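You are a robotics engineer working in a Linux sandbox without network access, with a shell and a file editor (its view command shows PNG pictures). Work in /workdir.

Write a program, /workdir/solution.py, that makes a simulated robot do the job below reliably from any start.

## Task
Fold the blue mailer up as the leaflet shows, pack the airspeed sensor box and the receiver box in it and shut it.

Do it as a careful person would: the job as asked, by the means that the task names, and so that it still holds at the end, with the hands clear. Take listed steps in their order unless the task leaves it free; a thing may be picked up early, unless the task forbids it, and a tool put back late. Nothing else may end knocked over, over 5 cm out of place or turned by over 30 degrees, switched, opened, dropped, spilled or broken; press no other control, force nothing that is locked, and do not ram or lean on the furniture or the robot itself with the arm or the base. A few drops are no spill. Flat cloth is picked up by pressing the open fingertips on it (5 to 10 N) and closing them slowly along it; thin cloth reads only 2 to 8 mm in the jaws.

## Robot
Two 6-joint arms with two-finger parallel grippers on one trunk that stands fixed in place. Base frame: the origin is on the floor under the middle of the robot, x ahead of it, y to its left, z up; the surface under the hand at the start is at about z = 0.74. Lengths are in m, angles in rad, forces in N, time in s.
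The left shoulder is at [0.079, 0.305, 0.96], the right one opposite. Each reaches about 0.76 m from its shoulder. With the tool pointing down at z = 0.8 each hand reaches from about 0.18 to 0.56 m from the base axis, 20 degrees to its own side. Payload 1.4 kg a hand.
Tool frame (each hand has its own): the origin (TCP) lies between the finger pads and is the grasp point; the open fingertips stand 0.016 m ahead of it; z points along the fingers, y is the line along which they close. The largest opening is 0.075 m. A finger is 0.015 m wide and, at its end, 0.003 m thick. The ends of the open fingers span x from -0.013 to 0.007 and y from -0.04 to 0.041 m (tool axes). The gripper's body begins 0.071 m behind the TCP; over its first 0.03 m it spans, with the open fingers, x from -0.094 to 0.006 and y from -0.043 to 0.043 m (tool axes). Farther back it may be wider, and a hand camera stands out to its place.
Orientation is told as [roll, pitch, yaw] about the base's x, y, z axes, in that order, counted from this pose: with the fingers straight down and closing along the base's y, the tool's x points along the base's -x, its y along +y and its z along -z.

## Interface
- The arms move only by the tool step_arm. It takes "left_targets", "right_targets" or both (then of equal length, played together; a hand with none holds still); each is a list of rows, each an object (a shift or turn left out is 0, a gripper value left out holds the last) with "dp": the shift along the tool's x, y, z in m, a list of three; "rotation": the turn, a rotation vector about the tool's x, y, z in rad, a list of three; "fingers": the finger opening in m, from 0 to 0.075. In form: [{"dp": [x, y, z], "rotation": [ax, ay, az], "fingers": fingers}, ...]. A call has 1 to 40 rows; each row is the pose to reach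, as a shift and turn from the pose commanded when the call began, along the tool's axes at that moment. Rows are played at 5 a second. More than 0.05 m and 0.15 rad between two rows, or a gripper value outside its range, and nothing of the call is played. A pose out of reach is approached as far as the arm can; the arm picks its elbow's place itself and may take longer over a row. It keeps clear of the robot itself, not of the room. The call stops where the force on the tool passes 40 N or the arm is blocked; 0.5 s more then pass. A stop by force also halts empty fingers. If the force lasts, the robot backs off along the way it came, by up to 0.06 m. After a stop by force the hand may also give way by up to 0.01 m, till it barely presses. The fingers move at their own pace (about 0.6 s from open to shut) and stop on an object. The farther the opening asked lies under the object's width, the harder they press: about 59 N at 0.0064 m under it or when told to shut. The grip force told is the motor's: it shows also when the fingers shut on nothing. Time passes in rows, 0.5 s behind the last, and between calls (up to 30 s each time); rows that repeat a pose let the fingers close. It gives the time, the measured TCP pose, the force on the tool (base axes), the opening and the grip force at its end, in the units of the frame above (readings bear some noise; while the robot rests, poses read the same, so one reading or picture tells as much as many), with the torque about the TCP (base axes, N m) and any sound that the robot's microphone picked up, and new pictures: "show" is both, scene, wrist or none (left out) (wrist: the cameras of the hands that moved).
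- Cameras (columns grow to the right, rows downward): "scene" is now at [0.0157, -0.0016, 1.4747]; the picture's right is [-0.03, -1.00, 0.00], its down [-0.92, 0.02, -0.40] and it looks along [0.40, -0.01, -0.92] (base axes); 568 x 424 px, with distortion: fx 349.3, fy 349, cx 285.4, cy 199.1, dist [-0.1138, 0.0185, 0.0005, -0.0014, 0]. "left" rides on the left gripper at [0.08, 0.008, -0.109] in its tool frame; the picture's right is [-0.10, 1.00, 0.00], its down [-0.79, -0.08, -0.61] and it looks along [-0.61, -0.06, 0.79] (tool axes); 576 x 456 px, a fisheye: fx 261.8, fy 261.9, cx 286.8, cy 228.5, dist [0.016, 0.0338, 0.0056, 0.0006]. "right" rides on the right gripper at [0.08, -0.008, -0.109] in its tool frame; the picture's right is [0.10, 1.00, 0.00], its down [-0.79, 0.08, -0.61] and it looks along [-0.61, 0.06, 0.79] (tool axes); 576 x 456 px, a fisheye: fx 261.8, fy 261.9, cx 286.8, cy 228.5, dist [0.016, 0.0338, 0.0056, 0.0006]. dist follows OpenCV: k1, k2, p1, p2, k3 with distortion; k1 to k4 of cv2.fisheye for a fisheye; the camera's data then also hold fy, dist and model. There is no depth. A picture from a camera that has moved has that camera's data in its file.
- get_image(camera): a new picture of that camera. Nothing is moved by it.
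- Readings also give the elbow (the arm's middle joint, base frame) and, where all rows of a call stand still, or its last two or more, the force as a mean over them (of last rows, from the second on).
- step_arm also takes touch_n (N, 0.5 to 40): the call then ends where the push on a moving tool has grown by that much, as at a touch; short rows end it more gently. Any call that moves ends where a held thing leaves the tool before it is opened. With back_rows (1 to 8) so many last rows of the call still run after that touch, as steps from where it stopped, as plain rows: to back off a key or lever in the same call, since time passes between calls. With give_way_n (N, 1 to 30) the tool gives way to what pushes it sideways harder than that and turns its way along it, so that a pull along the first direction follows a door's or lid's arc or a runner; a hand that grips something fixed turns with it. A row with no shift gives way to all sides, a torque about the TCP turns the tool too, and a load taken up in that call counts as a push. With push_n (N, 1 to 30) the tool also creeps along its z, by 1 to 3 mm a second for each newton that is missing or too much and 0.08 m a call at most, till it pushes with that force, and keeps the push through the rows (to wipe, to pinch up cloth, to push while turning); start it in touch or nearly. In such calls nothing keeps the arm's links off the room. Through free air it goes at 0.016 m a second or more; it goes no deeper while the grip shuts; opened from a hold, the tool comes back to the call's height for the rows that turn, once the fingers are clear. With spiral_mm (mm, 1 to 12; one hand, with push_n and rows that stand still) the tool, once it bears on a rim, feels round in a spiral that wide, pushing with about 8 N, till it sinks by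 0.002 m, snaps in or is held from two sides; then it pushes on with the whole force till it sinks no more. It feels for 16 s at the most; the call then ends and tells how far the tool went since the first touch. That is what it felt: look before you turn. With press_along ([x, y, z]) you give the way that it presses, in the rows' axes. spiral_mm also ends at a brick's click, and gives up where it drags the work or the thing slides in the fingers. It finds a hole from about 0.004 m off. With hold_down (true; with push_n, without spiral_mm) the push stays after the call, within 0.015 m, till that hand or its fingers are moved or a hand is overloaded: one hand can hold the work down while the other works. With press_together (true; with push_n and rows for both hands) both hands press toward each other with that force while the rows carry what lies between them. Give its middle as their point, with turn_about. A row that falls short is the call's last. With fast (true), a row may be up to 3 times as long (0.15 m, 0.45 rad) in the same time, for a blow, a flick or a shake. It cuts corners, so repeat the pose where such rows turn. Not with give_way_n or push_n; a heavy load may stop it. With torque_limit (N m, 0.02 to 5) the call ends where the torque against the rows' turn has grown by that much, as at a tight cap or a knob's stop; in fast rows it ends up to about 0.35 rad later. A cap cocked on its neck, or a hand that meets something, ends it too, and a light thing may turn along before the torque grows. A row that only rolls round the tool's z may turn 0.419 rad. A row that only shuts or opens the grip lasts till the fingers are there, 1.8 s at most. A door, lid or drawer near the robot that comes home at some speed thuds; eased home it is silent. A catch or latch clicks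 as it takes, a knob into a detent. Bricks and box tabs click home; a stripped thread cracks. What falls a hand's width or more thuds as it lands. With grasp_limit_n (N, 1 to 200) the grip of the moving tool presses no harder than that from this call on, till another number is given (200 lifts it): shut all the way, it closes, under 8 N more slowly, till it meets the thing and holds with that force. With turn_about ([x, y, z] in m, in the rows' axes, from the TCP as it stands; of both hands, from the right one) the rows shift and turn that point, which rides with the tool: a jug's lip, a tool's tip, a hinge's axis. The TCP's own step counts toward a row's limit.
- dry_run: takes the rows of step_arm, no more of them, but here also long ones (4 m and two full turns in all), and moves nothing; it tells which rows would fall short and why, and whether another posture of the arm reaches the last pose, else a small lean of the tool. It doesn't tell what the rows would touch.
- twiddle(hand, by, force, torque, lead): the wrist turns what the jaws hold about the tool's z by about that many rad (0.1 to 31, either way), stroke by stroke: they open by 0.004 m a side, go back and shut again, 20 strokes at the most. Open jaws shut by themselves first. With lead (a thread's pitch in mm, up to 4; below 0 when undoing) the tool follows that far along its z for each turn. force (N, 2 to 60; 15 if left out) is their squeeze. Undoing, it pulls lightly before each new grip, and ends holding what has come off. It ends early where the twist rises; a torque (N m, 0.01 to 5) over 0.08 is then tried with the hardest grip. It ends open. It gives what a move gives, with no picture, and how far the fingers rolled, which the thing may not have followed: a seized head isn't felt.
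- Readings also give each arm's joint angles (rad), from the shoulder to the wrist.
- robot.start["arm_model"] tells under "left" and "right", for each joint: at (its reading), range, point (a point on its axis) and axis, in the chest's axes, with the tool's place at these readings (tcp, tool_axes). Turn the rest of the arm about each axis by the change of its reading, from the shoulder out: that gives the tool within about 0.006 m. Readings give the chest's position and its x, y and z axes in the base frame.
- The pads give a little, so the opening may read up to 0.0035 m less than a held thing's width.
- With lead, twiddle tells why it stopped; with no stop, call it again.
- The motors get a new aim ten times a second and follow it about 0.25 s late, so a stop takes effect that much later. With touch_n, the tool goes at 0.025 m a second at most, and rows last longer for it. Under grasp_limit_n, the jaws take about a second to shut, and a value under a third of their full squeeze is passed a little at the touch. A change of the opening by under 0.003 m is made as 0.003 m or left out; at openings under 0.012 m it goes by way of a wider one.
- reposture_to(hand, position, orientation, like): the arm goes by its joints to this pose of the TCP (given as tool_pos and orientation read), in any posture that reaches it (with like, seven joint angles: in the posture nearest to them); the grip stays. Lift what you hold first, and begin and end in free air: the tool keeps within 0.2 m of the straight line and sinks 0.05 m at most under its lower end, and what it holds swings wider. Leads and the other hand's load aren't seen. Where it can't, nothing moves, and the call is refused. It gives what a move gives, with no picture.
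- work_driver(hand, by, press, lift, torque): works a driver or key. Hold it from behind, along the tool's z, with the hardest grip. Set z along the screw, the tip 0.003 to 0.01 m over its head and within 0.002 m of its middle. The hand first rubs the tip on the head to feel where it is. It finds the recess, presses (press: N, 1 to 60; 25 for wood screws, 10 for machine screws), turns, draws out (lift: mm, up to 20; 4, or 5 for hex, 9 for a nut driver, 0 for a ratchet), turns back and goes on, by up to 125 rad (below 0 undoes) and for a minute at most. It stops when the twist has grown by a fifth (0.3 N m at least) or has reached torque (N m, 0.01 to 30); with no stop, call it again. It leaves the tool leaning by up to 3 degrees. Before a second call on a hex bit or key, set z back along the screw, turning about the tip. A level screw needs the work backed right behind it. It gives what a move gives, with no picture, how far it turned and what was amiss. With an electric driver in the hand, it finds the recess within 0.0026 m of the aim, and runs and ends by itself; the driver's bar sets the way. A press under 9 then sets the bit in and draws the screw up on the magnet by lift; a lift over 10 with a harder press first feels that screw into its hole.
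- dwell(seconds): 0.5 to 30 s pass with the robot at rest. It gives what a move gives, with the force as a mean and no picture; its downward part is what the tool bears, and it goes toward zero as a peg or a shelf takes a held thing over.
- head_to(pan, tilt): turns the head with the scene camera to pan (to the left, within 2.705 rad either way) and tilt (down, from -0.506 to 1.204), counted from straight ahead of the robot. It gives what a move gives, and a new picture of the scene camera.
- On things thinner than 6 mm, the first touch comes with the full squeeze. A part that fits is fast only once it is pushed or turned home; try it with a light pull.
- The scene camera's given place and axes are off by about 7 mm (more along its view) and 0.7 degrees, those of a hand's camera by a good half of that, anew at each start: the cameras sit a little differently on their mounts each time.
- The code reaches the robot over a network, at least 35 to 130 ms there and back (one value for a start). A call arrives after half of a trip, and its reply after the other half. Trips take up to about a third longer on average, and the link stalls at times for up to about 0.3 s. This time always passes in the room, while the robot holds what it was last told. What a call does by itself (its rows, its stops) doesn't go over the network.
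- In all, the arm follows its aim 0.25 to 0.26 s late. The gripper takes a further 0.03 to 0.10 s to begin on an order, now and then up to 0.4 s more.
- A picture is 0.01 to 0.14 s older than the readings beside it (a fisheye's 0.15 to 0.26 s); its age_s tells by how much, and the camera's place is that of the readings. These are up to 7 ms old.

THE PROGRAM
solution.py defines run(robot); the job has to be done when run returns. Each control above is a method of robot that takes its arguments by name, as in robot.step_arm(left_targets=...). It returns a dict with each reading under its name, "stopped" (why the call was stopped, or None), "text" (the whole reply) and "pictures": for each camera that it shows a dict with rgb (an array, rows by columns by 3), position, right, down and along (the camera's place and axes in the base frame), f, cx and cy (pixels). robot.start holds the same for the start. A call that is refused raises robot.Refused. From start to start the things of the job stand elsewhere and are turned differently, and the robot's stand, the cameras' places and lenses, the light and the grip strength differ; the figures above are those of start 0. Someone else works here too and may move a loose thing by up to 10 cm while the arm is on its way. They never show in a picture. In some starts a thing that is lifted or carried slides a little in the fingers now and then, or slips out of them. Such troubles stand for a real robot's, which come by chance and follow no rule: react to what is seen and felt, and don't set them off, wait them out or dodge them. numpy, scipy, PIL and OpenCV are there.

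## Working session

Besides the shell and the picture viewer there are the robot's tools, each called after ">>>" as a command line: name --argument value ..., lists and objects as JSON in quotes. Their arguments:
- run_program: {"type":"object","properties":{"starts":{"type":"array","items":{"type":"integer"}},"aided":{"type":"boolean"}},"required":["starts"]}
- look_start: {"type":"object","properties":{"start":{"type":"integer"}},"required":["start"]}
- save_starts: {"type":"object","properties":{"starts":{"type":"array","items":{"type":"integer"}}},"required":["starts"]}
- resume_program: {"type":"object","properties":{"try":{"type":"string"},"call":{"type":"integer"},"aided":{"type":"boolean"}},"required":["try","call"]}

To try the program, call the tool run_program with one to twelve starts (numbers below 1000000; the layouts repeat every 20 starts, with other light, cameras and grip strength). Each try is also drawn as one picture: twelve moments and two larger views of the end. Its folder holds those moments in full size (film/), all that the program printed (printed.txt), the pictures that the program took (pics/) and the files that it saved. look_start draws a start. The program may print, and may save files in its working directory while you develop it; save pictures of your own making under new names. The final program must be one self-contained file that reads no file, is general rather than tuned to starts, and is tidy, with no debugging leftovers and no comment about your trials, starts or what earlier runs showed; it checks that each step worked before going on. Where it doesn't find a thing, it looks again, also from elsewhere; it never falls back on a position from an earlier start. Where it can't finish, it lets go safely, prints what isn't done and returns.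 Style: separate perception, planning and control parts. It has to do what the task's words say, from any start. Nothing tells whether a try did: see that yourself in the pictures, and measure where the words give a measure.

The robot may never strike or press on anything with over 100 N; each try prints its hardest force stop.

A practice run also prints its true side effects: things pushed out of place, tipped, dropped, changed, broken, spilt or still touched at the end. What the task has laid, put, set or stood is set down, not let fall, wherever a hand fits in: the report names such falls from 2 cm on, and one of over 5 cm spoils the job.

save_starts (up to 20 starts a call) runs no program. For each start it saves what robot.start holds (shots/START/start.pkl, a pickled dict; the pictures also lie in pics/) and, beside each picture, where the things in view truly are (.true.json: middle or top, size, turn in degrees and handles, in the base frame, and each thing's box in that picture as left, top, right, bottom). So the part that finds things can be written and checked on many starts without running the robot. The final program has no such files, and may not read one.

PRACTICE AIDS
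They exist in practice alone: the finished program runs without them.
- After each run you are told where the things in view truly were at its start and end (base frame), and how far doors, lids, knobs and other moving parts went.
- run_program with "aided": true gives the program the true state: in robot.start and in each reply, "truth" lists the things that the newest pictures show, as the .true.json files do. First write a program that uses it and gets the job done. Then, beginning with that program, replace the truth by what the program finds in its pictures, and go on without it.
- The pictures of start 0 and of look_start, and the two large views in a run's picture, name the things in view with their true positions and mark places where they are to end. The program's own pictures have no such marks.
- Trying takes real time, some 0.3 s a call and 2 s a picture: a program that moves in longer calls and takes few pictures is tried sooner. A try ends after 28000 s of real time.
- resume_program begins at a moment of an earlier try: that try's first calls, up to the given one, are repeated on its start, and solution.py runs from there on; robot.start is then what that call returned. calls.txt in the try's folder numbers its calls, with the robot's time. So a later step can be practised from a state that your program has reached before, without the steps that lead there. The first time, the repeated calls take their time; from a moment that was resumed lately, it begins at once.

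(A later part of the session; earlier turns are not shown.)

```bash
cd /workdir; cat src/p5_plans*
```

```text
# ----------------------------------------------------------------------------------------
# Planning: the use of the table
# ----------------------------------------------------------------------------------------

GRASP_PITCH, GRASP_HEIGHT = 27.0, 5.0
WORK_X, WING_YAW, GRIP_X = 409.0, 5.0, 188.0


def choose_places(clear):
    """Where the blank is to lie while its wing is picked up, and where it is to be folded."""
    x, y = TABLE.cells[:, 0, 0], TABLE.cells[0, :, 1]
    lane = y[largest_patch(clear[(x > 340) & (x < 470)].mean(0, keepdims=True) > 0.75)[0]]
    middle = min(lane.max() - 320, max(lane.min() + 290, 0))
    depth = x[clear[:, np.abs(y - middle - 20) < 90].mean(1) > 0.8]
    ahead = min(max(depth.min() + 40, 268), depth.max() - 296)
    return vec(np.clip(ahead, 250, 290), middle, WING_YAW), vec(WORK_X, middle, 0)


def drag_zone(start, goal):
    """The cells that the flat blank passes over."""
    return TABLE.cover([face for t in np.linspace(-0.05, 1.15, 13)
                        for face in Mailer(start + t * (goal - start)).faces()], 10)


def flat_zone(place):
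    """The cells that the flat blank and the hand at its wing need."""
    return TABLE.cover([apply(flat_frame(*place), block(*bounds, 0, 0))
                        for bounds in ((-130, 298, -152, 152), (140, 250, 0, 215), (-70, 70, -238, 238))])


def work_zone(place):
    """The cells that the mailer and the hands low beside it need while it is folded."""
    return TABLE.cover([apply(flat_frame(*place), block(*bounds, 0, 0))
                        for bounds in ((-150, 90, -238, 238), (-70, 60, -310, 310))])


def grasp(hand, place, height):
    """The aim, in the table frame, that takes a box across its long sides."""
    yaw = (-SIGN[hand] * place[2] + 88) % 180 - 88
    return aim(-9, 0, height, 0, 0, GRASP_PITCH).moved(flat_frame(*place[:2], -SIGN[hand] * yaw))


def grasped_place(jaws):
    """The place of the box that is held at such an aim."""
    along = -jaws.attitude[:2, 0] / norm(jaws.attitude[:2, 0])
    return np.r_[jaws.point[:2] + 9 * along, np.degrees(np.arctan2(along[1], along[0]))]


def choose_hand(arms, place, lean=12):
    """The nearer of the hands that can take a box there, or None."""
    hands = HANDS if place[1] > 0 else HANDS[::-1]
    return next((hand for hand in hands if arms[hand].reaches(grasp(hand, place, 3), lean)), None)


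def choose_spot(arms, item, clear, zone):
    """The nearest place on the clear table and out of the zone that a box can be set down at."""
    hand, spots = choose_hand(arms, item.place), []
    for yaw in (0, -90 * SIGN.get(hand, 0)):
        def fitting(cells, margins):
            size = np.int32((item.size[:2] + margins) / TABLE.STEP) | 1
            return cv2.erode(cells.astype(np.uint8), np.ones(size[::-1] if yaw else size, np.uint8)) > 0

        spots += [(norm(cell - item.place[:2]) + abs(yaw) / 3, *cell, yaw)
                  for cell in TABLE.cells[fitting(clear, (24, 36)) & fitting(~zone, (6, 6))]]
    for _, *spot in sorted(spots)[::5]:
        if hand and spot[0] > 230 and arms[hand].reaches(grasp(hand, spot, 3)):
            return np.array(spot)
    return None


# ----------------------------------------------------------------------------------------
# Planning: motions of the left hand in the mailer frame
# ----------------------------------------------------------------------------------------

SURVEY = [aim(*pose, opening=75) for pose in (
    (330, 170, 220, 0, 10, 15), (400, 190, 200, 45, 0, 25), (430, 150, 160, 90, 0, 25),
    (350, 115, 110, 90, -20, 30), (380, 130, 90, 20, 30, 10), (430, 140, 100, 10, 55, 10),
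    (370, 130, 80, -15, 55, 10), (390, 110, 100, 0, 0, 27), (430, 220, 130, 0, 15, 0),
    (300, 230, 170, 20, 20, 25))]
LOOKOUT = aim(-70, 165, 140, 45, 10, 25, opening=75)
SIDE_LOOKOUT = aim(52, 190, 142, 0, 45, -2, opening=75)
BESIDE_EARS = aim(0, 190, 100, 20, 42, 10)
OTHER_LOOKOUTS = [aim(*pose, opening=75) for pose in (
    (-75, 110, 165, 15, 0, 15), (-20, 270, 170, 20, 10, 15), (70, 280, 150, 0, 10, 20), (-60, 250, 190, 60, 10, 25))]

# Where one hand presses the mailer down while the other works.
HOLD_LID = aim(170, 50, CARD, 90, -12, 25).pushing(0, 0, -18)
HOLD_FLAT_FLOOR = aim(0, 50, CARD, 90, -8, 33).pushing(0, 0, -14)
HOLD_FRONT_WALL = aim(-84, 45, CARD, 90, -14, 25).pushing(0, 0, -14)
HOLD_SIDE_FLAP = aim(0, 185, CARD, 0, 15, 0).pushing(0, 0, -14)
HOLD_FLOOR_BACK = aim(18, 36, CARD, 90, -10, 34).pushing(0, 0, -24)
HOLD_FLOOR = aim(5, 42, CARD, 90, -10, 22).pushing(0, 0, -22)
HOLD_FLOOR_FRONT = aim(-10, 35, CARD, 90, -8, 12).pushing(0, 0, -20)
HOLD_FRONT_EDGE = replace(aim(-WALL_X, 45, WALL_HEIGHT + CARD / 2, 0, 52, 16), at=vec(-2, 0, FINGER_END)).pushing(1.5, 0, -11.5)


def crease_force(angle, length, lever):
    """The push on a panel that holds its crease at that angle."""
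    return 0.75 * length * np.radians(min(angle, 11 + 0.445 * (angle - 11))) / lever


def on_panel(name, angles, point, push, lean, at, opening=0.0):
    """An aim at a point of the flat blank, folded by the angles, pushing the way that its panel folds."""
    placed = panel_frames(angles)[name]
    return Aim(apply(placed, point), attitude(*lean), opening, push * placed[:3, 2], vec(*at))


def dragging(start, goal, flat):
    """Aims in the table frame that press a fingertip on the mailer and take it from place to place."""
    count = 1 + int(max(abs(goal - start) / [25, 25, 10]))
    spot = (95, 75, CARD) if flat else (0, 180, CARD)
    points = [apply(flat_frame(*place), spot) for place in np.linspace(start, goal, count + 1)]
    way = (points[-1] - points[-2]) / (norm(points[-1] - points[-2]) + 0.5)
    points.append(points[-1] + (8 + 0.08 * norm(points[-1] - points[0])) * way)
    return [Aim(point, attitude(0, 12, np.interp(point[0], [320, 560], [0, 25])), force=4.8 * way - 6 * Z)
            for point in points]


@dataclass
class Pry:
    """Lifts a flat flap by its cut edge: the outer finger pushes it towards its crease and up."""
    x: float
    edge: float
    length: float
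    top: float
    push: float
    opening: float
    last_roll: float

    def at(self, out, height, inward=0, up=0):
        roll = np.interp(-out, [4, 30], [5, self.last_roll])
        return Aim(vec(self.x, self.edge + out, height), attitude(0, roll, 0), self.opening,
                   vec(0, -inward, up), vec(0, self.opening / 2, FINGER_END))

    def hover(self):
        return self.at(12, 30)

    def touch(self):
        return [self.at(*values) for values in (
            (12, 12), (9, 4), (8, 0, 0, -2), (8, 0, 0, -3), (0, 0, 4, -3), (0, 0, 6, -4),
            (0, 0, self.push, -4), (0, 0, self.push, -4))]

    def lift(self, out, height):
        """From where the finger has met the edge."""
        path = []
        for angle in np.linspace(0, self.top, 2 + int(np.radians(self.top) * self.length / 9))[1:]:
            cos, sin = cos_sin(angle)
            end = out + self.length * (cos - 1), height + self.length * sin
            path.append(self.at(*end, self.push * cos, 1.7 - 0.6 * self.push * sin))
        return path + [self.at(end[0] + 4, end[1]), self.at(16, end[1]), self.at(16, end[1] + 25)]


PRY_WING = Pry(x=186, edge=WING_END, length=54, top=38, push=8, opening=75, last_roll=5)
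PRY_SIDE = Pry(x=-6, edge=INNER_END, length=62, top=62, push=10, opening=50, last_roll=24)


def on_wing(back, wing, y=109, z=CARD / 2, yaw=14, opening=0.0, finger=0.0, lid=0.0):
    """The jaws about the lid's wing; `finger` is the tool's y that is placed."""
    jaws = replace(aim(GRIP_X, y, z, yaw, 90, 0, opening), at=vec(0, finger, FINGER_END))
    return jaws.moved(panel_frames({"back": back, "lid": lid, "left wing": wing})["left wing"])


def scooping_wing(y, z, down=0):
    return replace(on_wing(0, 43, yaw=0, opening=24, finger=12), point=vec(GRIP_X, y, z)).pushing(0, 0, -down)


def carrying_wing(grip, back, wing, push=1.0, down=0.0):
    """The back wall is turned by way of the lid and its wing, pinched at x = grip.

    What a push downward does to the wall is taken off the push sideways.
    """
    cos, sin = cos_sin(back)
    force = push * crease_force(back, 180, WALL_HEIGHT)
    top = on_panel("back", {"back": back}, (LID_X, 100, CARD / 2), force, (), Z)
    if down:
        top = top.pushing(-max(force + down * cos, 0) / sin, 0, -down)
    tool = frame(origin=(grip - GRIP_X) * vec(cos, 0, sin)) @ on_wing(back, wing).tool
    return replace(top, attitude=tool[:3, :3], at=apply(inv(tool), top.point))


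def tilting(grip, front, back, wing):
    """The same with the front wall held on the table, so that the floor rises about it."""
    return carrying_wing(grip, back, wing, 0).moved(inv(panel_frames({"front": front})["front"]))


def at_front_edge(front, depth, gap=0):
    """Shut fingers against the front wall's edge, their end some depth under it."""
    force = 0 if gap else crease_force(front, 180, 63)
    edge = on_panel("front", {"front": front}, (-WALL_X - WALL_HEIGHT, 27, 0), force, (90, -22, 34), (3, 0, FINGER_END))
    return replace(edge, point=edge.point - (gap + 1, 0, depth), force=edge.force + (0 if gap else X))


def on_front_wall(front, push=1.0, pitch=46):
    return on_panel("front", {"front": front}, (-WALL_X - 52, 26, -2), push * crease_force(front, 180, 52),
                    (90, -22, pitch), (3, 0, FINGER_END))


def astride_front_wall(front):
    """The jaws about the front wall, from above."""
    return on_panel("front", {"front": front}, (-WALL_X - 42, 20, CARD / 2), 0, (90, front - 90, 22), FINGER_END * Z)


def sweeping_side(angle, way):
    """The side of the fingertip that meets a panel that is swept over, by the panel's angle."""
    return -2.5 + way * np.interp(angle, [50, 120], [5.5, -5.5]), 0, FINGER_END


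def on_ear(wall, wall_angle, ear, yaw, height, push=1.0, gap=0, roll=62):
    way = 1 if wall == "back" else -1
    return on_panel(f"left {wall} ear", {wall: wall_angle, f"left {wall} ear": ear},
                    (way * (WALL_X + height), EAR_Y + 41, -gap), push * crease_force(ear, 57, 41),
                    (yaw, roll, 5), sweeping_side(ear, way))


def folding_ear(wall, wall_angle):
    """Aims beside the flat ear, then round to well past square, and back out.

    The finger pushes low and rises as it goes, so that the wall does not tip and ground the ear.
    """
    yaws = (-3, -3, -5, -8, -15, -24, -28, -30) if wall == "back" else (-5, -5, -5, -5, -5, -5, -5, -3)
    fold = [on_ear(wall, np.interp(ear, [90, 150], [wall_angle, 72]), ear, yaw, height, 1, 0 if ear else 20, roll)
            for ear, yaw, height, roll in zip((0, 15, 40, 65, 90, 112, 133, 157 if wall == "back" else 153), yaws,
                                              (11, 11, 13, 14, 15, 14, 13, 13), (48, 50, 55, 60, 62, 62, 62, 62))]
    yaw = -25 if wall == "back" else -8
    leave = [on_ear(wall, 74, 122, yaw, 10, roll=60), on_ear(wall, 74, 100, yaw, 8, 0.5, roll=58),
             aim(0, 125, 18, yaw, 58, 5), aim(0, 175, 30, -5, 50, 5)]
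    return [fold[0].shifted(0, 40, 12), fold[0].shifted(0, 20, 2)] + fold, leave


def straightening(wall):
    """Aims that push a leaning wall past upright, from its end."""
    way, yaw = (1, 4) if wall == "back" else (-1, -8)
    before, pushed, after = (
        on_panel(wall, {wall: angle}, (way * (WALL_X + 34), 82, -gap), push, (yaw, 66, 5), sweeping_side(0, way))
        for angle, gap, push in ((69, 12, 0), (97, 0, 1), (80, 8, 0)))
    return [before.shifted(0, 60, 20), before, pushed, after, after.shifted(0, 60, 20)]


SIDE_X = -20.0


def side_angles(outer, top, inner):
    return {"left outer": outer, "left top": top, "left inner": inner}


def scooping_side(y, z, down=0):
    return Aim(vec(0, y, z), attitude(0, 52, 15), 0, -down * Z, vec(3, 2, FINGER_END))


def under_side(outer, top, inner):
    """The inner finger lifts the side flap by the back of its inner wall, opening as it goes."""
    x, roll, pitch, opening = (np.interp(outer, (20, 42, 64, 84), values) for values in (
        (0, 0.37 * SIDE_X, 0.73 * SIDE_X, SIDE_X), (52, 56, 58, 58), (15, 20, 22, 22), (0, 0, 30, 70)))
    return on_panel("left inner", side_angles(outer, top, inner), (x, INNER_Y + 42, -1),
                    0.7, (0, roll, pitch), (2, -opening / 2 - 1, FINGER_END), opening)


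def round_side(outer, top, inner, height):
    """The inner finger rolls the inner wall over while the outer one backs the outer wall."""
    angles = side_angles(outer, top, inner)
    finger = on_panel("left inner", angles, (SIDE_X, INNER_Y + 42, -0.5), 0, (), Z)
    _, out, up = on_panel("left outer", angles, (0, SIDE_Y + height, 0), 0, (), Z).point - finger.point
    opening = np.hypot(out, up)
    return Aim(finger.point, attitude(0, np.degrees(np.arctan2(-up, out)), 19), opening,
               vec(0, -1, -1 - (inner > 80)), vec(2, -opening / 2, FINGER_END))


def raising_side(outer):
    return [under_side(*angles) for angles in ((42, 8, 20), (64, 9, 22), (84, 10, 24)) if angles[0] > outer]


def rolling_side(bend):
    return [round_side(87, top, inner, height) for top, inner, height in (
        (16, 48, 44), (18, 72, 40), (18, 95, 36), (20, 115, 32), (22, 128, 30)) if top + inner > bend]


def astride_side(z, opening, y=90, down=0):
    return Aim(vec(SIDE_X, y, z), attitude(0, 0, 16), opening, -down * Z, vec(2, 0, FINGER_END))


def behind_wing(wing, push=1.0, gap=0, roll=65):
    """The fingertip behind the standing lid's wing; pushed back, the lid leans as far as it can."""
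    yaw = np.interp(wing, (20, 45, 70, 92, 115, 135, 152), (0, -2, -7, -15, -24, -30, -34))
    lever, lid = np.interp(wing, (20, 70), (42, 35)), np.interp(wing, (80, 115), (-1, -5))
    return on_panel("left wing", {"back": 88.5, "lid": lid, "left wing": wing}, (184, WING_Y + lever, -gap),
                    push * max(crease_force(wing, 100, lever), 1.2), (yaw, roll, 5), sweeping_side(wing, 1))


def folding_wing(wing):
    """Aims to the back of the wing, over the side wall that it rubs on, round to well past square, and back out."""
    start = behind_wing(wing, 0, gap=16, roll=55)
    rub, fold = ([behind_wing(angle) for angle in angles if angle > wing + 5]
                 for angles in ((20, 34, 46, 58, 70, 80), (92, 115, 135, 152, 167)))
    leave = [behind_wing(*values) for values in ((135, 0.5), (105, 0.2), (80, 0))]
    return [aim(10, 170, 140, 10, 55, 5), start.shifted(0, 28, 15), start], rub, fold, leave + [aim(-10, 150, 130, 0, 60, 5)]


def beside_mailer(x):
    return aim(min(x, 130), 250, 95, 0, 0, GRASP_PITCH)


def packing():
    """Aims that bring a box to the front wall, over it and between the wings, and the one that sets it down."""
    jaws = aim(-7, 27, CARD + GRASP_HEIGHT + 2, 0, -7, GRASP_PITCH)
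    return jaws.shifted(-65, 150, 88), [jaws.shifted(-65, 0, 88), jaws.shifted(0, 0, 88)], jaws


TUCK_STOP = 116.0    # where the tuck flap meets the edges of the folded wings


def on_tuck(tuck, lid, opening=0.0, down=0):
    """The jaws about the tuck flap, from above its corner."""
    placed = panel_frames({"back": 89, "lid": lid, "tuck": tuck})["tuck"]
    return Aim(apply(placed, (TUCK_X + 42, 48, CARD / 2)), placed[:3, :3] @ turn(90 * Y) @ attitude(90, 0, 52),
               opening, -down * Z, (FINGER_END - 8) * Z)


def against_tuck(lid, tuck, lever, push=0.0, drag=0.0, roll=0.0, gap=0):
    """The near fingertip of the open jaws on the tuck flap, pushing on it and dragging towards its end."""
    placed = panel_frames({"back": 89, "lid": lid, "tuck": tuck})["tuck"]
    return Aim(apply(placed, (TUCK_X + lever, 10, -gap)), attitude(90, roll, 32), 64,
               placed[:3, :3] @ vec(drag, 0, push), vec(2, -32, FINGER_END))


def astride_lid(lid, lever, down):
    """The fingertips on the lid and on the tuck flap, which lies on the wings, both as far from their crease."""
    near = against_tuck(lid, TUCK_STOP, lever).point
    ahead, _, up = on_lid(lid, 0, 0, lever=lever).point - near
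    opening = np.hypot(ahead, up) + 1
    return Aim(near, attitude(90, np.degrees(np.arctan2(-up, ahead)), 32), opening, -down * Z, vec(2, -opening / 2, FINGER_END))


def on_lid(lid, roll, opening, down=0, gap=0, lever=43):
    """The far fingertip on the lid."""
    point = apply(panel_frames({"back": 89, "lid": lid})["lid"], (TUCK_X - lever, 10, -gap))
    return Aim(point, attitude(90, roll, 32), opening, -down * Z, vec(2, opening / 2, FINGER_END))


PRESS_LID = [on_lid(88, 10, 60, 3), on_lid(90, 10, 60, 6)]


def bending_tuck(first_lid, first_tuck):
    """Aims to the tuck flap, and aims that bend it till it lies on the wings.

    The lid is let lean forward early, lest the finger slide towards the crease.
    """
    start = against_tuck(first_lid, first_tuck, 51, roll=-6 - first_lid / 2, gap=10)
    bend = [against_tuck(max(lid, first_lid + lid / 3), tuck, *values) for lid, tuck, *values in (
        (19, 50, 51, 0.7, -0.4, -3), (23, 62, 50, 1.2, -0.7, 0), (25, 80, 49, 1.8, -0.7, 3),
        (25, 98, 48, 2.2, -0.3, 5), (25, TUCK_STOP, 46, 3, 0.2, 5)) if tuck > first_tuck + 6]
    lean = against_tuck(max(11, first_lid + 5), first_tuck + 2, 51, 0.35, -0.2, -5)
    return [aim(-50, 90, 245, 90, -20, 35, 64), start.shifted(-10, 10, 20), start], [lean] + bend


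def shutting(first_lid):
    """Aims that take the fold between the fingers, lead the tuck flap in behind the front wall and press the lid home."""
    lid = max(26, first_lid + 10)
    take = [astride_lid(lid, 44, 2).pushing(ahead, 0, -2) for ahead in (1.5, 1, 0.5)]
    lead = [astride_lid(*values) for values in ((45, 42.5, 2), (57, 41, 2), (69, 39.5, 2)) if values[0] > lid + 5]
    press = [on_lid(*values) for values in (
        (71, -25, 46, 2), (74, -10, 52, 2), (80, 5, 56, 2))]
    return take + lead + press + PRESS_LID
```

```bash
cd /workdir; sed -n 1,360p src/p6_job.py
```

```text
# ----------------------------------------------------------------------------------------
# The job: moves that the steps are made of
# ----------------------------------------------------------------------------------------

def named(hand, **angles):
    """Angles or ranges by crease, with the side panels taken on that hand's side."""
    return {name if name in PANELS else f"{hand} {name.replace('_', ' ')}": value for name, value in angles.items()}


class Bench:
    """Keeps track of the mailer and the boxes, and moves the hands among them."""

    def __init__(self, robot):
        self.arms = Arms(robot)
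        self.items = [Item("airspeed sensor box", "white", vec(76, 48, 19)), Item("receiver box", "yellow", vec(64, 42, 18))]
        self.mailer = self.clear = None
        self.holder = None      # the hand that presses the mailer down, while one does
        self.grip = None        # where the wing is pinched, while it is
        self.doubts = {}        # creases that may have moved since the last look, and their ranges

    # Moving

    def placed(self, hand, aims):
        return [each.for_hand(hand).moved(self.mailer.pose) for each in aims]

    def move(self, hand, *aims, **options):
        """Plays aims that were planned in the mailer frame."""
        self.arms.play({hand: self.placed(hand, aims)}, **options)

    def lift(self, hand, height):
        here = self.arms[hand].aim
        self.arms.play({hand: [here.shifted(0, 0, 0), here.shifted(0, 0, height)]}, stride=25, rest=0)

    def withdraw(self, *hands, lookout=LOOKOUT):
        """From free air to the places that the mailer is looked at from."""
        x, y, yaw = self.mailer.place
        stand = flat_frame(np.clip(x, 390, 450), np.clip(y, -130, 130), np.clip(yaw, -10, 10))
        goals = {hand: lookout.for_hand(hand).moved(stand) for hand in hands}
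        try:
            self.arms.play({hand: [goal] for hand, goal in goals.items()}, rest=3)
        except Trouble:
            if lookout is not LOOKOUT:
                raise
            for hand, goal in goals.items():
                self.arms[hand].skip_to(goal)
        for hand in hands:
            if self.arms[hand].adrift:
                self.arms.resync(hand)

    def back_off(self, hand):
        """Lets go and draws the fingers out of wherever they are."""
        arm = self.arms[hand]
        self.grip = None
        if arm.opening - arm.aim.opening > 30:
            with suppress(Trouble):
                self.arms.play({hand: arm.aim.shifted(0, 0, GRASP_HEIGHT + CARD - arm.aim.point[2]).landing()}, stride=15)
        if arm.opening < 70:
            with suppress(Trouble):
                here = arm.aim.shifted(*arm.miss).opened(min(arm.opening + 20, 75) if arm.opening > 1 else 0)
                self.arms.play({hand: [here]}, rest=4, grasp_limit_n=200)
        if arm.aim.point[2] < 135 or arm.opening < 70:
            for _ in range(2):
                with suppress(Trouble):
                    self.arms.play({hand: [arm.aim.backed(45)]}, stride=20, rest=0)
            with suppress(Trouble):
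                self.lift(hand, max(110 - arm.aim.point[2], 0))

    def hold(self, hand, press):
        """Presses the mailer down with one hand."""
        over = press.shifted(0, 0, 60 if self.mailer["front"] < 20 else 100)
        if self.wings_in():
            self.move(hand, over.shifted(-45, 0, 10), rest=0)
        self.hover(hand, over)
        self.holder = hand
        self.move(hand, press.shifted(0, 0, 25), rest=0)
        self.move(hand, *replace(press, point=press.point + 2 * Z).landing(), rest=2)
        if abs(self.arms[hand].miss[2]) > 10:
            raise Trouble("the finger that holds the mailer has not come down in its place")

    def let_go(self, height=105):
        hand, self.holder = self.holder, None
        self.lift(hand, height)
        if self.wings_in():
            self.arms.play({hand: [self.arms[hand].aim.shifted(-45, 0, 5)]}, rest=0)

    def is_flat(self):
        return self.mailer["back"] < 15

    def wings_in(self):
        return self.mailer["left wing"] + self.mailer["right wing"] > 60

    # Looking

    def views(self, hands=HANDS):
        return [View(self.arms, hand, self.arms.picture(hand)) for hand in hands]

    def expect(self, hand, **changes):
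        """Notes where creases should now stand: the likeliest angle, the least and the most."""
        changes = named(hand, **changes)
        self.mailer = self.mailer.folded({name: angles[0] for name, angles in changes.items()})
        self.doubts.update({name: angles[1:] for name, angles in changes.items()})

    def look(self, views):
        """Updates the mailer and returns how far it is from where it was."""
        before, lift = self.mailer.place, 0.2 if self.grip is None else 2
        found, share = follow_mailer(views, self.mailer, self.doubts, lift)
        if share < 0.35:
            found, share = search_mailer(views, self.mailer, self.doubts, lift)
        if share < 0.3:
            raise Trouble("the mailer is not to be made out")
        shift = norm((found.place - before) * [1, 1, 2])
        if len(views) == 1 and shift < 6:
            found = replace(found, place=(found.place + before) / 2)
        self.mailer, self.doubts = found, {}
        return shift

    def glance(self, hand, most=30):
        """Makes sure with one camera that the mailer is about where it was."""
        shift = self.look(self.views([hand]))
        if shift > most:
            raise Trouble("the mailer has moved")
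        return shift

    def hover(self, hand, *aims):
        """Brings a hand over its work, following the mailer if that has shifted a little."""
        for _ in range(3):
            self.move(hand, *aims, rest=3)
            if self.glance(hand) < 8:
                return
            aims = aims[-1:]
        raise Trouble("the mailer does not keep its place")

    def look_round(self):
        """Views from the lookouts and from elsewhere."""
        views = []
        for lookout in OTHER_LOOKOUTS:
            with suppress(Trouble):
                self.withdraw(*HANDS, lookout=lookout)
                views += self.views()
        self.withdraw(*HANDS)
        return views + self.views()

    def take_stock(self):
        """Brings both hands clear and finds out how things stand."""
        if self.holder:
            self.withdraw(OTHER[self.holder])
            self.let_go()
        views = []
        if not self.is_flat():
            self.withdraw(*HANDS)
            with suppress(Trouble):
                self.withdraw(*HANDS, lookout=SIDE_LOOKOUT)
                views = self.views()
        self.withdraw(*HANDS)
        views += self.views()
        try:
            self.look(views)
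        except Trouble:
            self.look(self.look_round())
        lost = [item for item in self.items if not item.packed and (item.place is None or has_left(views, item))]
        if lost:
            views = self.look_round()
        for item in lost:
            if not self.sight_packed(item, views):
                with suppress(Trouble):
                    item.place = find_item(views, item, self.clear, self.mailer)

    # The boxes

    def sight(self, item, hand):
        """Finds a box that is near a hand and returns how far it is from where it was thought to be."""
        before, item.place = item.place, None
        item.place = find_item(self.views([hand]), item, TABLE.around(before, 130) & self.clear)
        return norm(item.place[:2] - before[:2])

    def sight_packed(self, item, views):
        item.place = find_packed(views, item, self.mailer)
        item.packed = item.place is not None
        return item.packed

    def pick(self, item):
        """Takes a box and returns the hand that holds it."""
        hand = choose_hand(self.arms, item.place)
        if not hand:
            raise Trouble(f"the {item} is out of reach")
        arm = self.arms[hand]
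        if not self.is_flat():
            self.move(hand, beside_mailer(item.place[0] - self.mailer.place[0]).opened(75), rest=0)
        self.arms.play({hand: [grasp(hand, item.place, 75).opened(75)]}, rest=3)
        if self.sight(item, hand) > 25:
            raise Trouble(f"the {item} has moved")
        jaws = grasp(hand, item.place, GRASP_HEIGHT).opened(item.size[1] + 20)
        self.arms.play({hand: [jaws.shifted(0, 0, 30), *jaws.landing()]}, rest=2)
        if arm.miss[2] > 7 or self.sight(item, hand) > 10:
            raise Trouble(f"the {item} is not between the fingers")
        self.arms.play({hand: [jaws.opened(0)]}, rest=4, grasp_limit_n=10)
        self.check_grip(hand, item)
        return hand

    def check_grip(self, hand, item):
        if abs(self.arms[hand].opening - item.size[1]) > 6:
            item.place = None
            raise Trouble(f"the {item} is not in the jaws")

    def carry(self, hand, item, way):
        """Takes the held box straight up and along a way."""
        here = self.arms[hand].aim
        item.place = None
        self.arms.play({hand: [here.shifted(0, 0, way[0].point[2] - here.point[2]), *way]}, stride=22, rest=3, holding=True)
        self.check_grip(hand, item)

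    def set_down(self, hand, item, jaws, clearance):
        """Lowers the held box till it rests, and lets go of it."""
        arm, (*above, jaws) = self.arms[hand], jaws.pushing(0, 0, -1).landing()
        self.arms.play({hand: above[:2]}, stride=20, rest=3, holding=True)
        if arm.miss[2] < 5:
            self.arms.play({hand: [*above[2:], jaws]}, stride=20, rest=2, holding=True)
        self.check_grip(hand, item)
        self.arms.play({hand: [arm.aim.shifted(0, 0, arm.miss[2]).opened(item.size[1] + clearance)]}, rest=2, grasp_limit_n=200)
        self.lift(hand, 100)
        item.place = grasped_place(jaws)


# ----------------------------------------------------------------------------------------
# The job: its steps and their order
# ----------------------------------------------------------------------------------------

MOST_TRIES = 4


class Job(Bench):
    """Does whatever the state of the mailer and the boxes calls for next."""

    def __init__(self, robot):
        super().__init__(robot)
        self.flat_place = self.work_place = None
        self.latched = []       # the sides whose tabs have clicked home
        self.strained = set()   # the walls that have been pulled askew by their ears
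        self.tries = Counter()

    # Getting ready

    def survey(self):
        """Finds everything on the table and calibrates the arms on the flat blank."""
        views = []
        for pose in SURVEY:
            self.arms.play({hand: [pose.for_hand(hand)] for hand in HANDS}, rest=3)
            views += self.views()
        for hand in HANDS:
            fit_mount([view for view in views if view.arm is self.arms[hand]])
        blank, share = find_blank(views)
        for arm in self.arms.arm.values():
            if share < 0.7:
                arm.calibrate(0 * arm.errors)
            arm.restate()
        if share < 0.7:
            raise Trouble("the blank is not to be made out")
        for item in self.items:
            item.place = find_item(views, item)
        self.mailer, self.clear = blank, find_clear_table(views, blank, self.items)
        self.flat_place, self.work_place = choose_places(self.clear)
        self.feel_table()

    def press_blank(self, goal):
        """Sets a fingertip of each hand on the flat blank and returns their ways to a place."""
        paths = {hand: [each.for_hand(hand) for each in dragging(self.mailer.place * flip, goal * flip, self.is_flat())]
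                 for hand, flip in zip(HANDS, (vec(1, 1, 1), vec(1, -1, -1)))}
        self.arms.play({hand: [path[0].shifted(0, 0, 50)] for hand, path in paths.items()}, rest=0)
        self.arms.play({hand: path[0].pushing(0, 0, -6).landing() for hand, path in paths.items()}, rest=2)
        return paths

    def feel_table(self):
        """Takes the fingertips' height from a touch."""
        paths = self.press_blank(self.mailer.place)
        for arm in self.arms.arm.values():
            arm.sag += np.clip(arm.miss[2] - 1.2, -5, 5)
            arm.calibrate(arm.errors)
            arm.restate()
        self.arms.play({hand: [path[0].shifted(0, 0, 70)] for hand, path in paths.items()}, rest=0)

    def set_aside(self, item):
        spot = self.better_spot(item)
        hand = self.pick(item)
        jaws = grasp(hand, spot, GRASP_HEIGHT)
        self.carry(hand, item, [jaws.shifted(0, 0, 24)])
        self.set_down(hand, item, jaws, 20)
        self.leave_box(hand)

    def leave_box(self, hand):
        if not self.is_flat():
            self.move(hand, beside_mailer(-20).opened(75), rest=0)

    def drag_mailer(self):
        goal = self.right_place()
        self.arms.play({hand: path + [path[-1], path[-1].pushing(0, 0, -3), path[-1].shifted(0, 0, 10), path[-1].shifted(0, 0, 70)]
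                        for hand, path in self.press_blank(goal).items()}, rest=0)
        self.mailer = replace(self.mailer, place=self.mailer.place + 0.85 * (goal - self.mailer.place))

    def shift_mailer(self):
        """Slides the mailer back to its place by its front wall."""
        jaws = astride_front_wall(self.mailer["front"])
        hand = HANDS[int(self.mailer.place[1] < 4 * self.mailer.place[2])]
        self.withdraw(OTHER[hand], lookout=OTHER_LOOKOUTS[-1])
        self.hover(hand, jaws.backed(75).shifted(-20, 40, 0).opened(45), jaws.backed(60).opened(45))
        self.move(hand, jaws.opened(45), stride=20)
        self.move(hand, jaws, rest=4)
        self.mailer = replace(self.mailer, place=self.work_place)
        self.move(hand, jaws.pushing(0, 0, -0.5), stride=12, rest=3, holding=True)
        self.move(hand, jaws.opened(30), rest=3)
        self.move(hand, jaws.opened(30).backed(70), rest=0)

    # The back and front walls

    def pry(self, hand, pry):
        self.hover(hand, pry.hover().shifted(0, 0, 40), pry.hover())
        self.move(hand, *pry.touch(), rest=0)
        _, out, height = self.arms[hand].miss @ self.mailer.pose[:3, :3] * [1, SIGN[hand], 1]
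        self.move(hand, *pry.lift(out, height), rest=3)

    def pry_wing(self):
        self.hold("right", HOLD_LID)
        self.pry("left", PRY_WING)
        self.expect("left", wing=(11, -3, 35))

    def take_wing(self):
        """Pinches the lid's left wing."""
        back, lid, wing = (self.mailer[name] for name in ("back", "lid", "left wing"))
        if back < 15:
            self.hover("left", scooping_wing(147, 50))
            self.move("left", *scooping_wing(144, 1, 0.5).landing(), rest=0)
            self.move("left", scooping_wing(119, 1, 0.5), stride=10)
            self.move("left", on_wing(0, 42, 119, -1, 4, 24, 12), on_wing(0, 42, 109, -1, 14, 24, 12), stride=8)
            self.move("left", on_wing(0, 42, z=7, opening=14), on_wing(0, 42), stride=4, rest=4)
        else:
            jaws = on_wing(back, wing, opening=45, lid=lid)
            self.move("left", aim(20, 220, 130, 0, 40, 0, 45), jaws.backed(65), jaws, stride=20)
            self.move("left", jaws.opened(0), rest=4)
        if not 1.2 < self.arms["left"].opening < 4:
            raise Trouble("the wing is not in the jaws")
        self.grip = GRIP_X + self.arms["left"].miss @ self.mailer.pose[:3, 0] + 3

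    def raise_back_wall(self):
        """Lifts the back wall by the wing, and slides the mailer by it to where it is folded."""
        back = self.mailer["back"]
        self.hold("right", HOLD_FLAT_FLOOR)
        self.take_wing()
        self.expect("left", back=(60, 0, 85), lid=(12, -5, 30), wing=(15, -5, 40))
        path = [angles for angles in ((10, 36), (22, 30), (34, 25), (47, 21), (60, 17)) if angles[0] > back] + [(72, 15)]
        self.move("left", *(carrying_wing(self.grip, *angles) for angles in path), holding=True)
        self.move("left", carrying_wing(self.grip, 72, 15, 0), holding=True)
        self.let_go(80)
        goal = carrying_wing(self.grip, 72, 15, 0).shifted(16, 0, -4).pushing(1, 0, 0)
        self.arms.play({"left": [self.arms["left"].aim.pushing(0, 0, -1), goal.moved(flat_frame(*self.work_place + [8, 0, -4]))]},
                       stride=15, rest=2, holding=True)
        self.mailer = Mailer(self.work_place + [12, 0, 0], self.mailer.angles)

    def tilt_floor(self):
        """Bends the front wall's crease by raising the floor while that wall is held on the table."""
```

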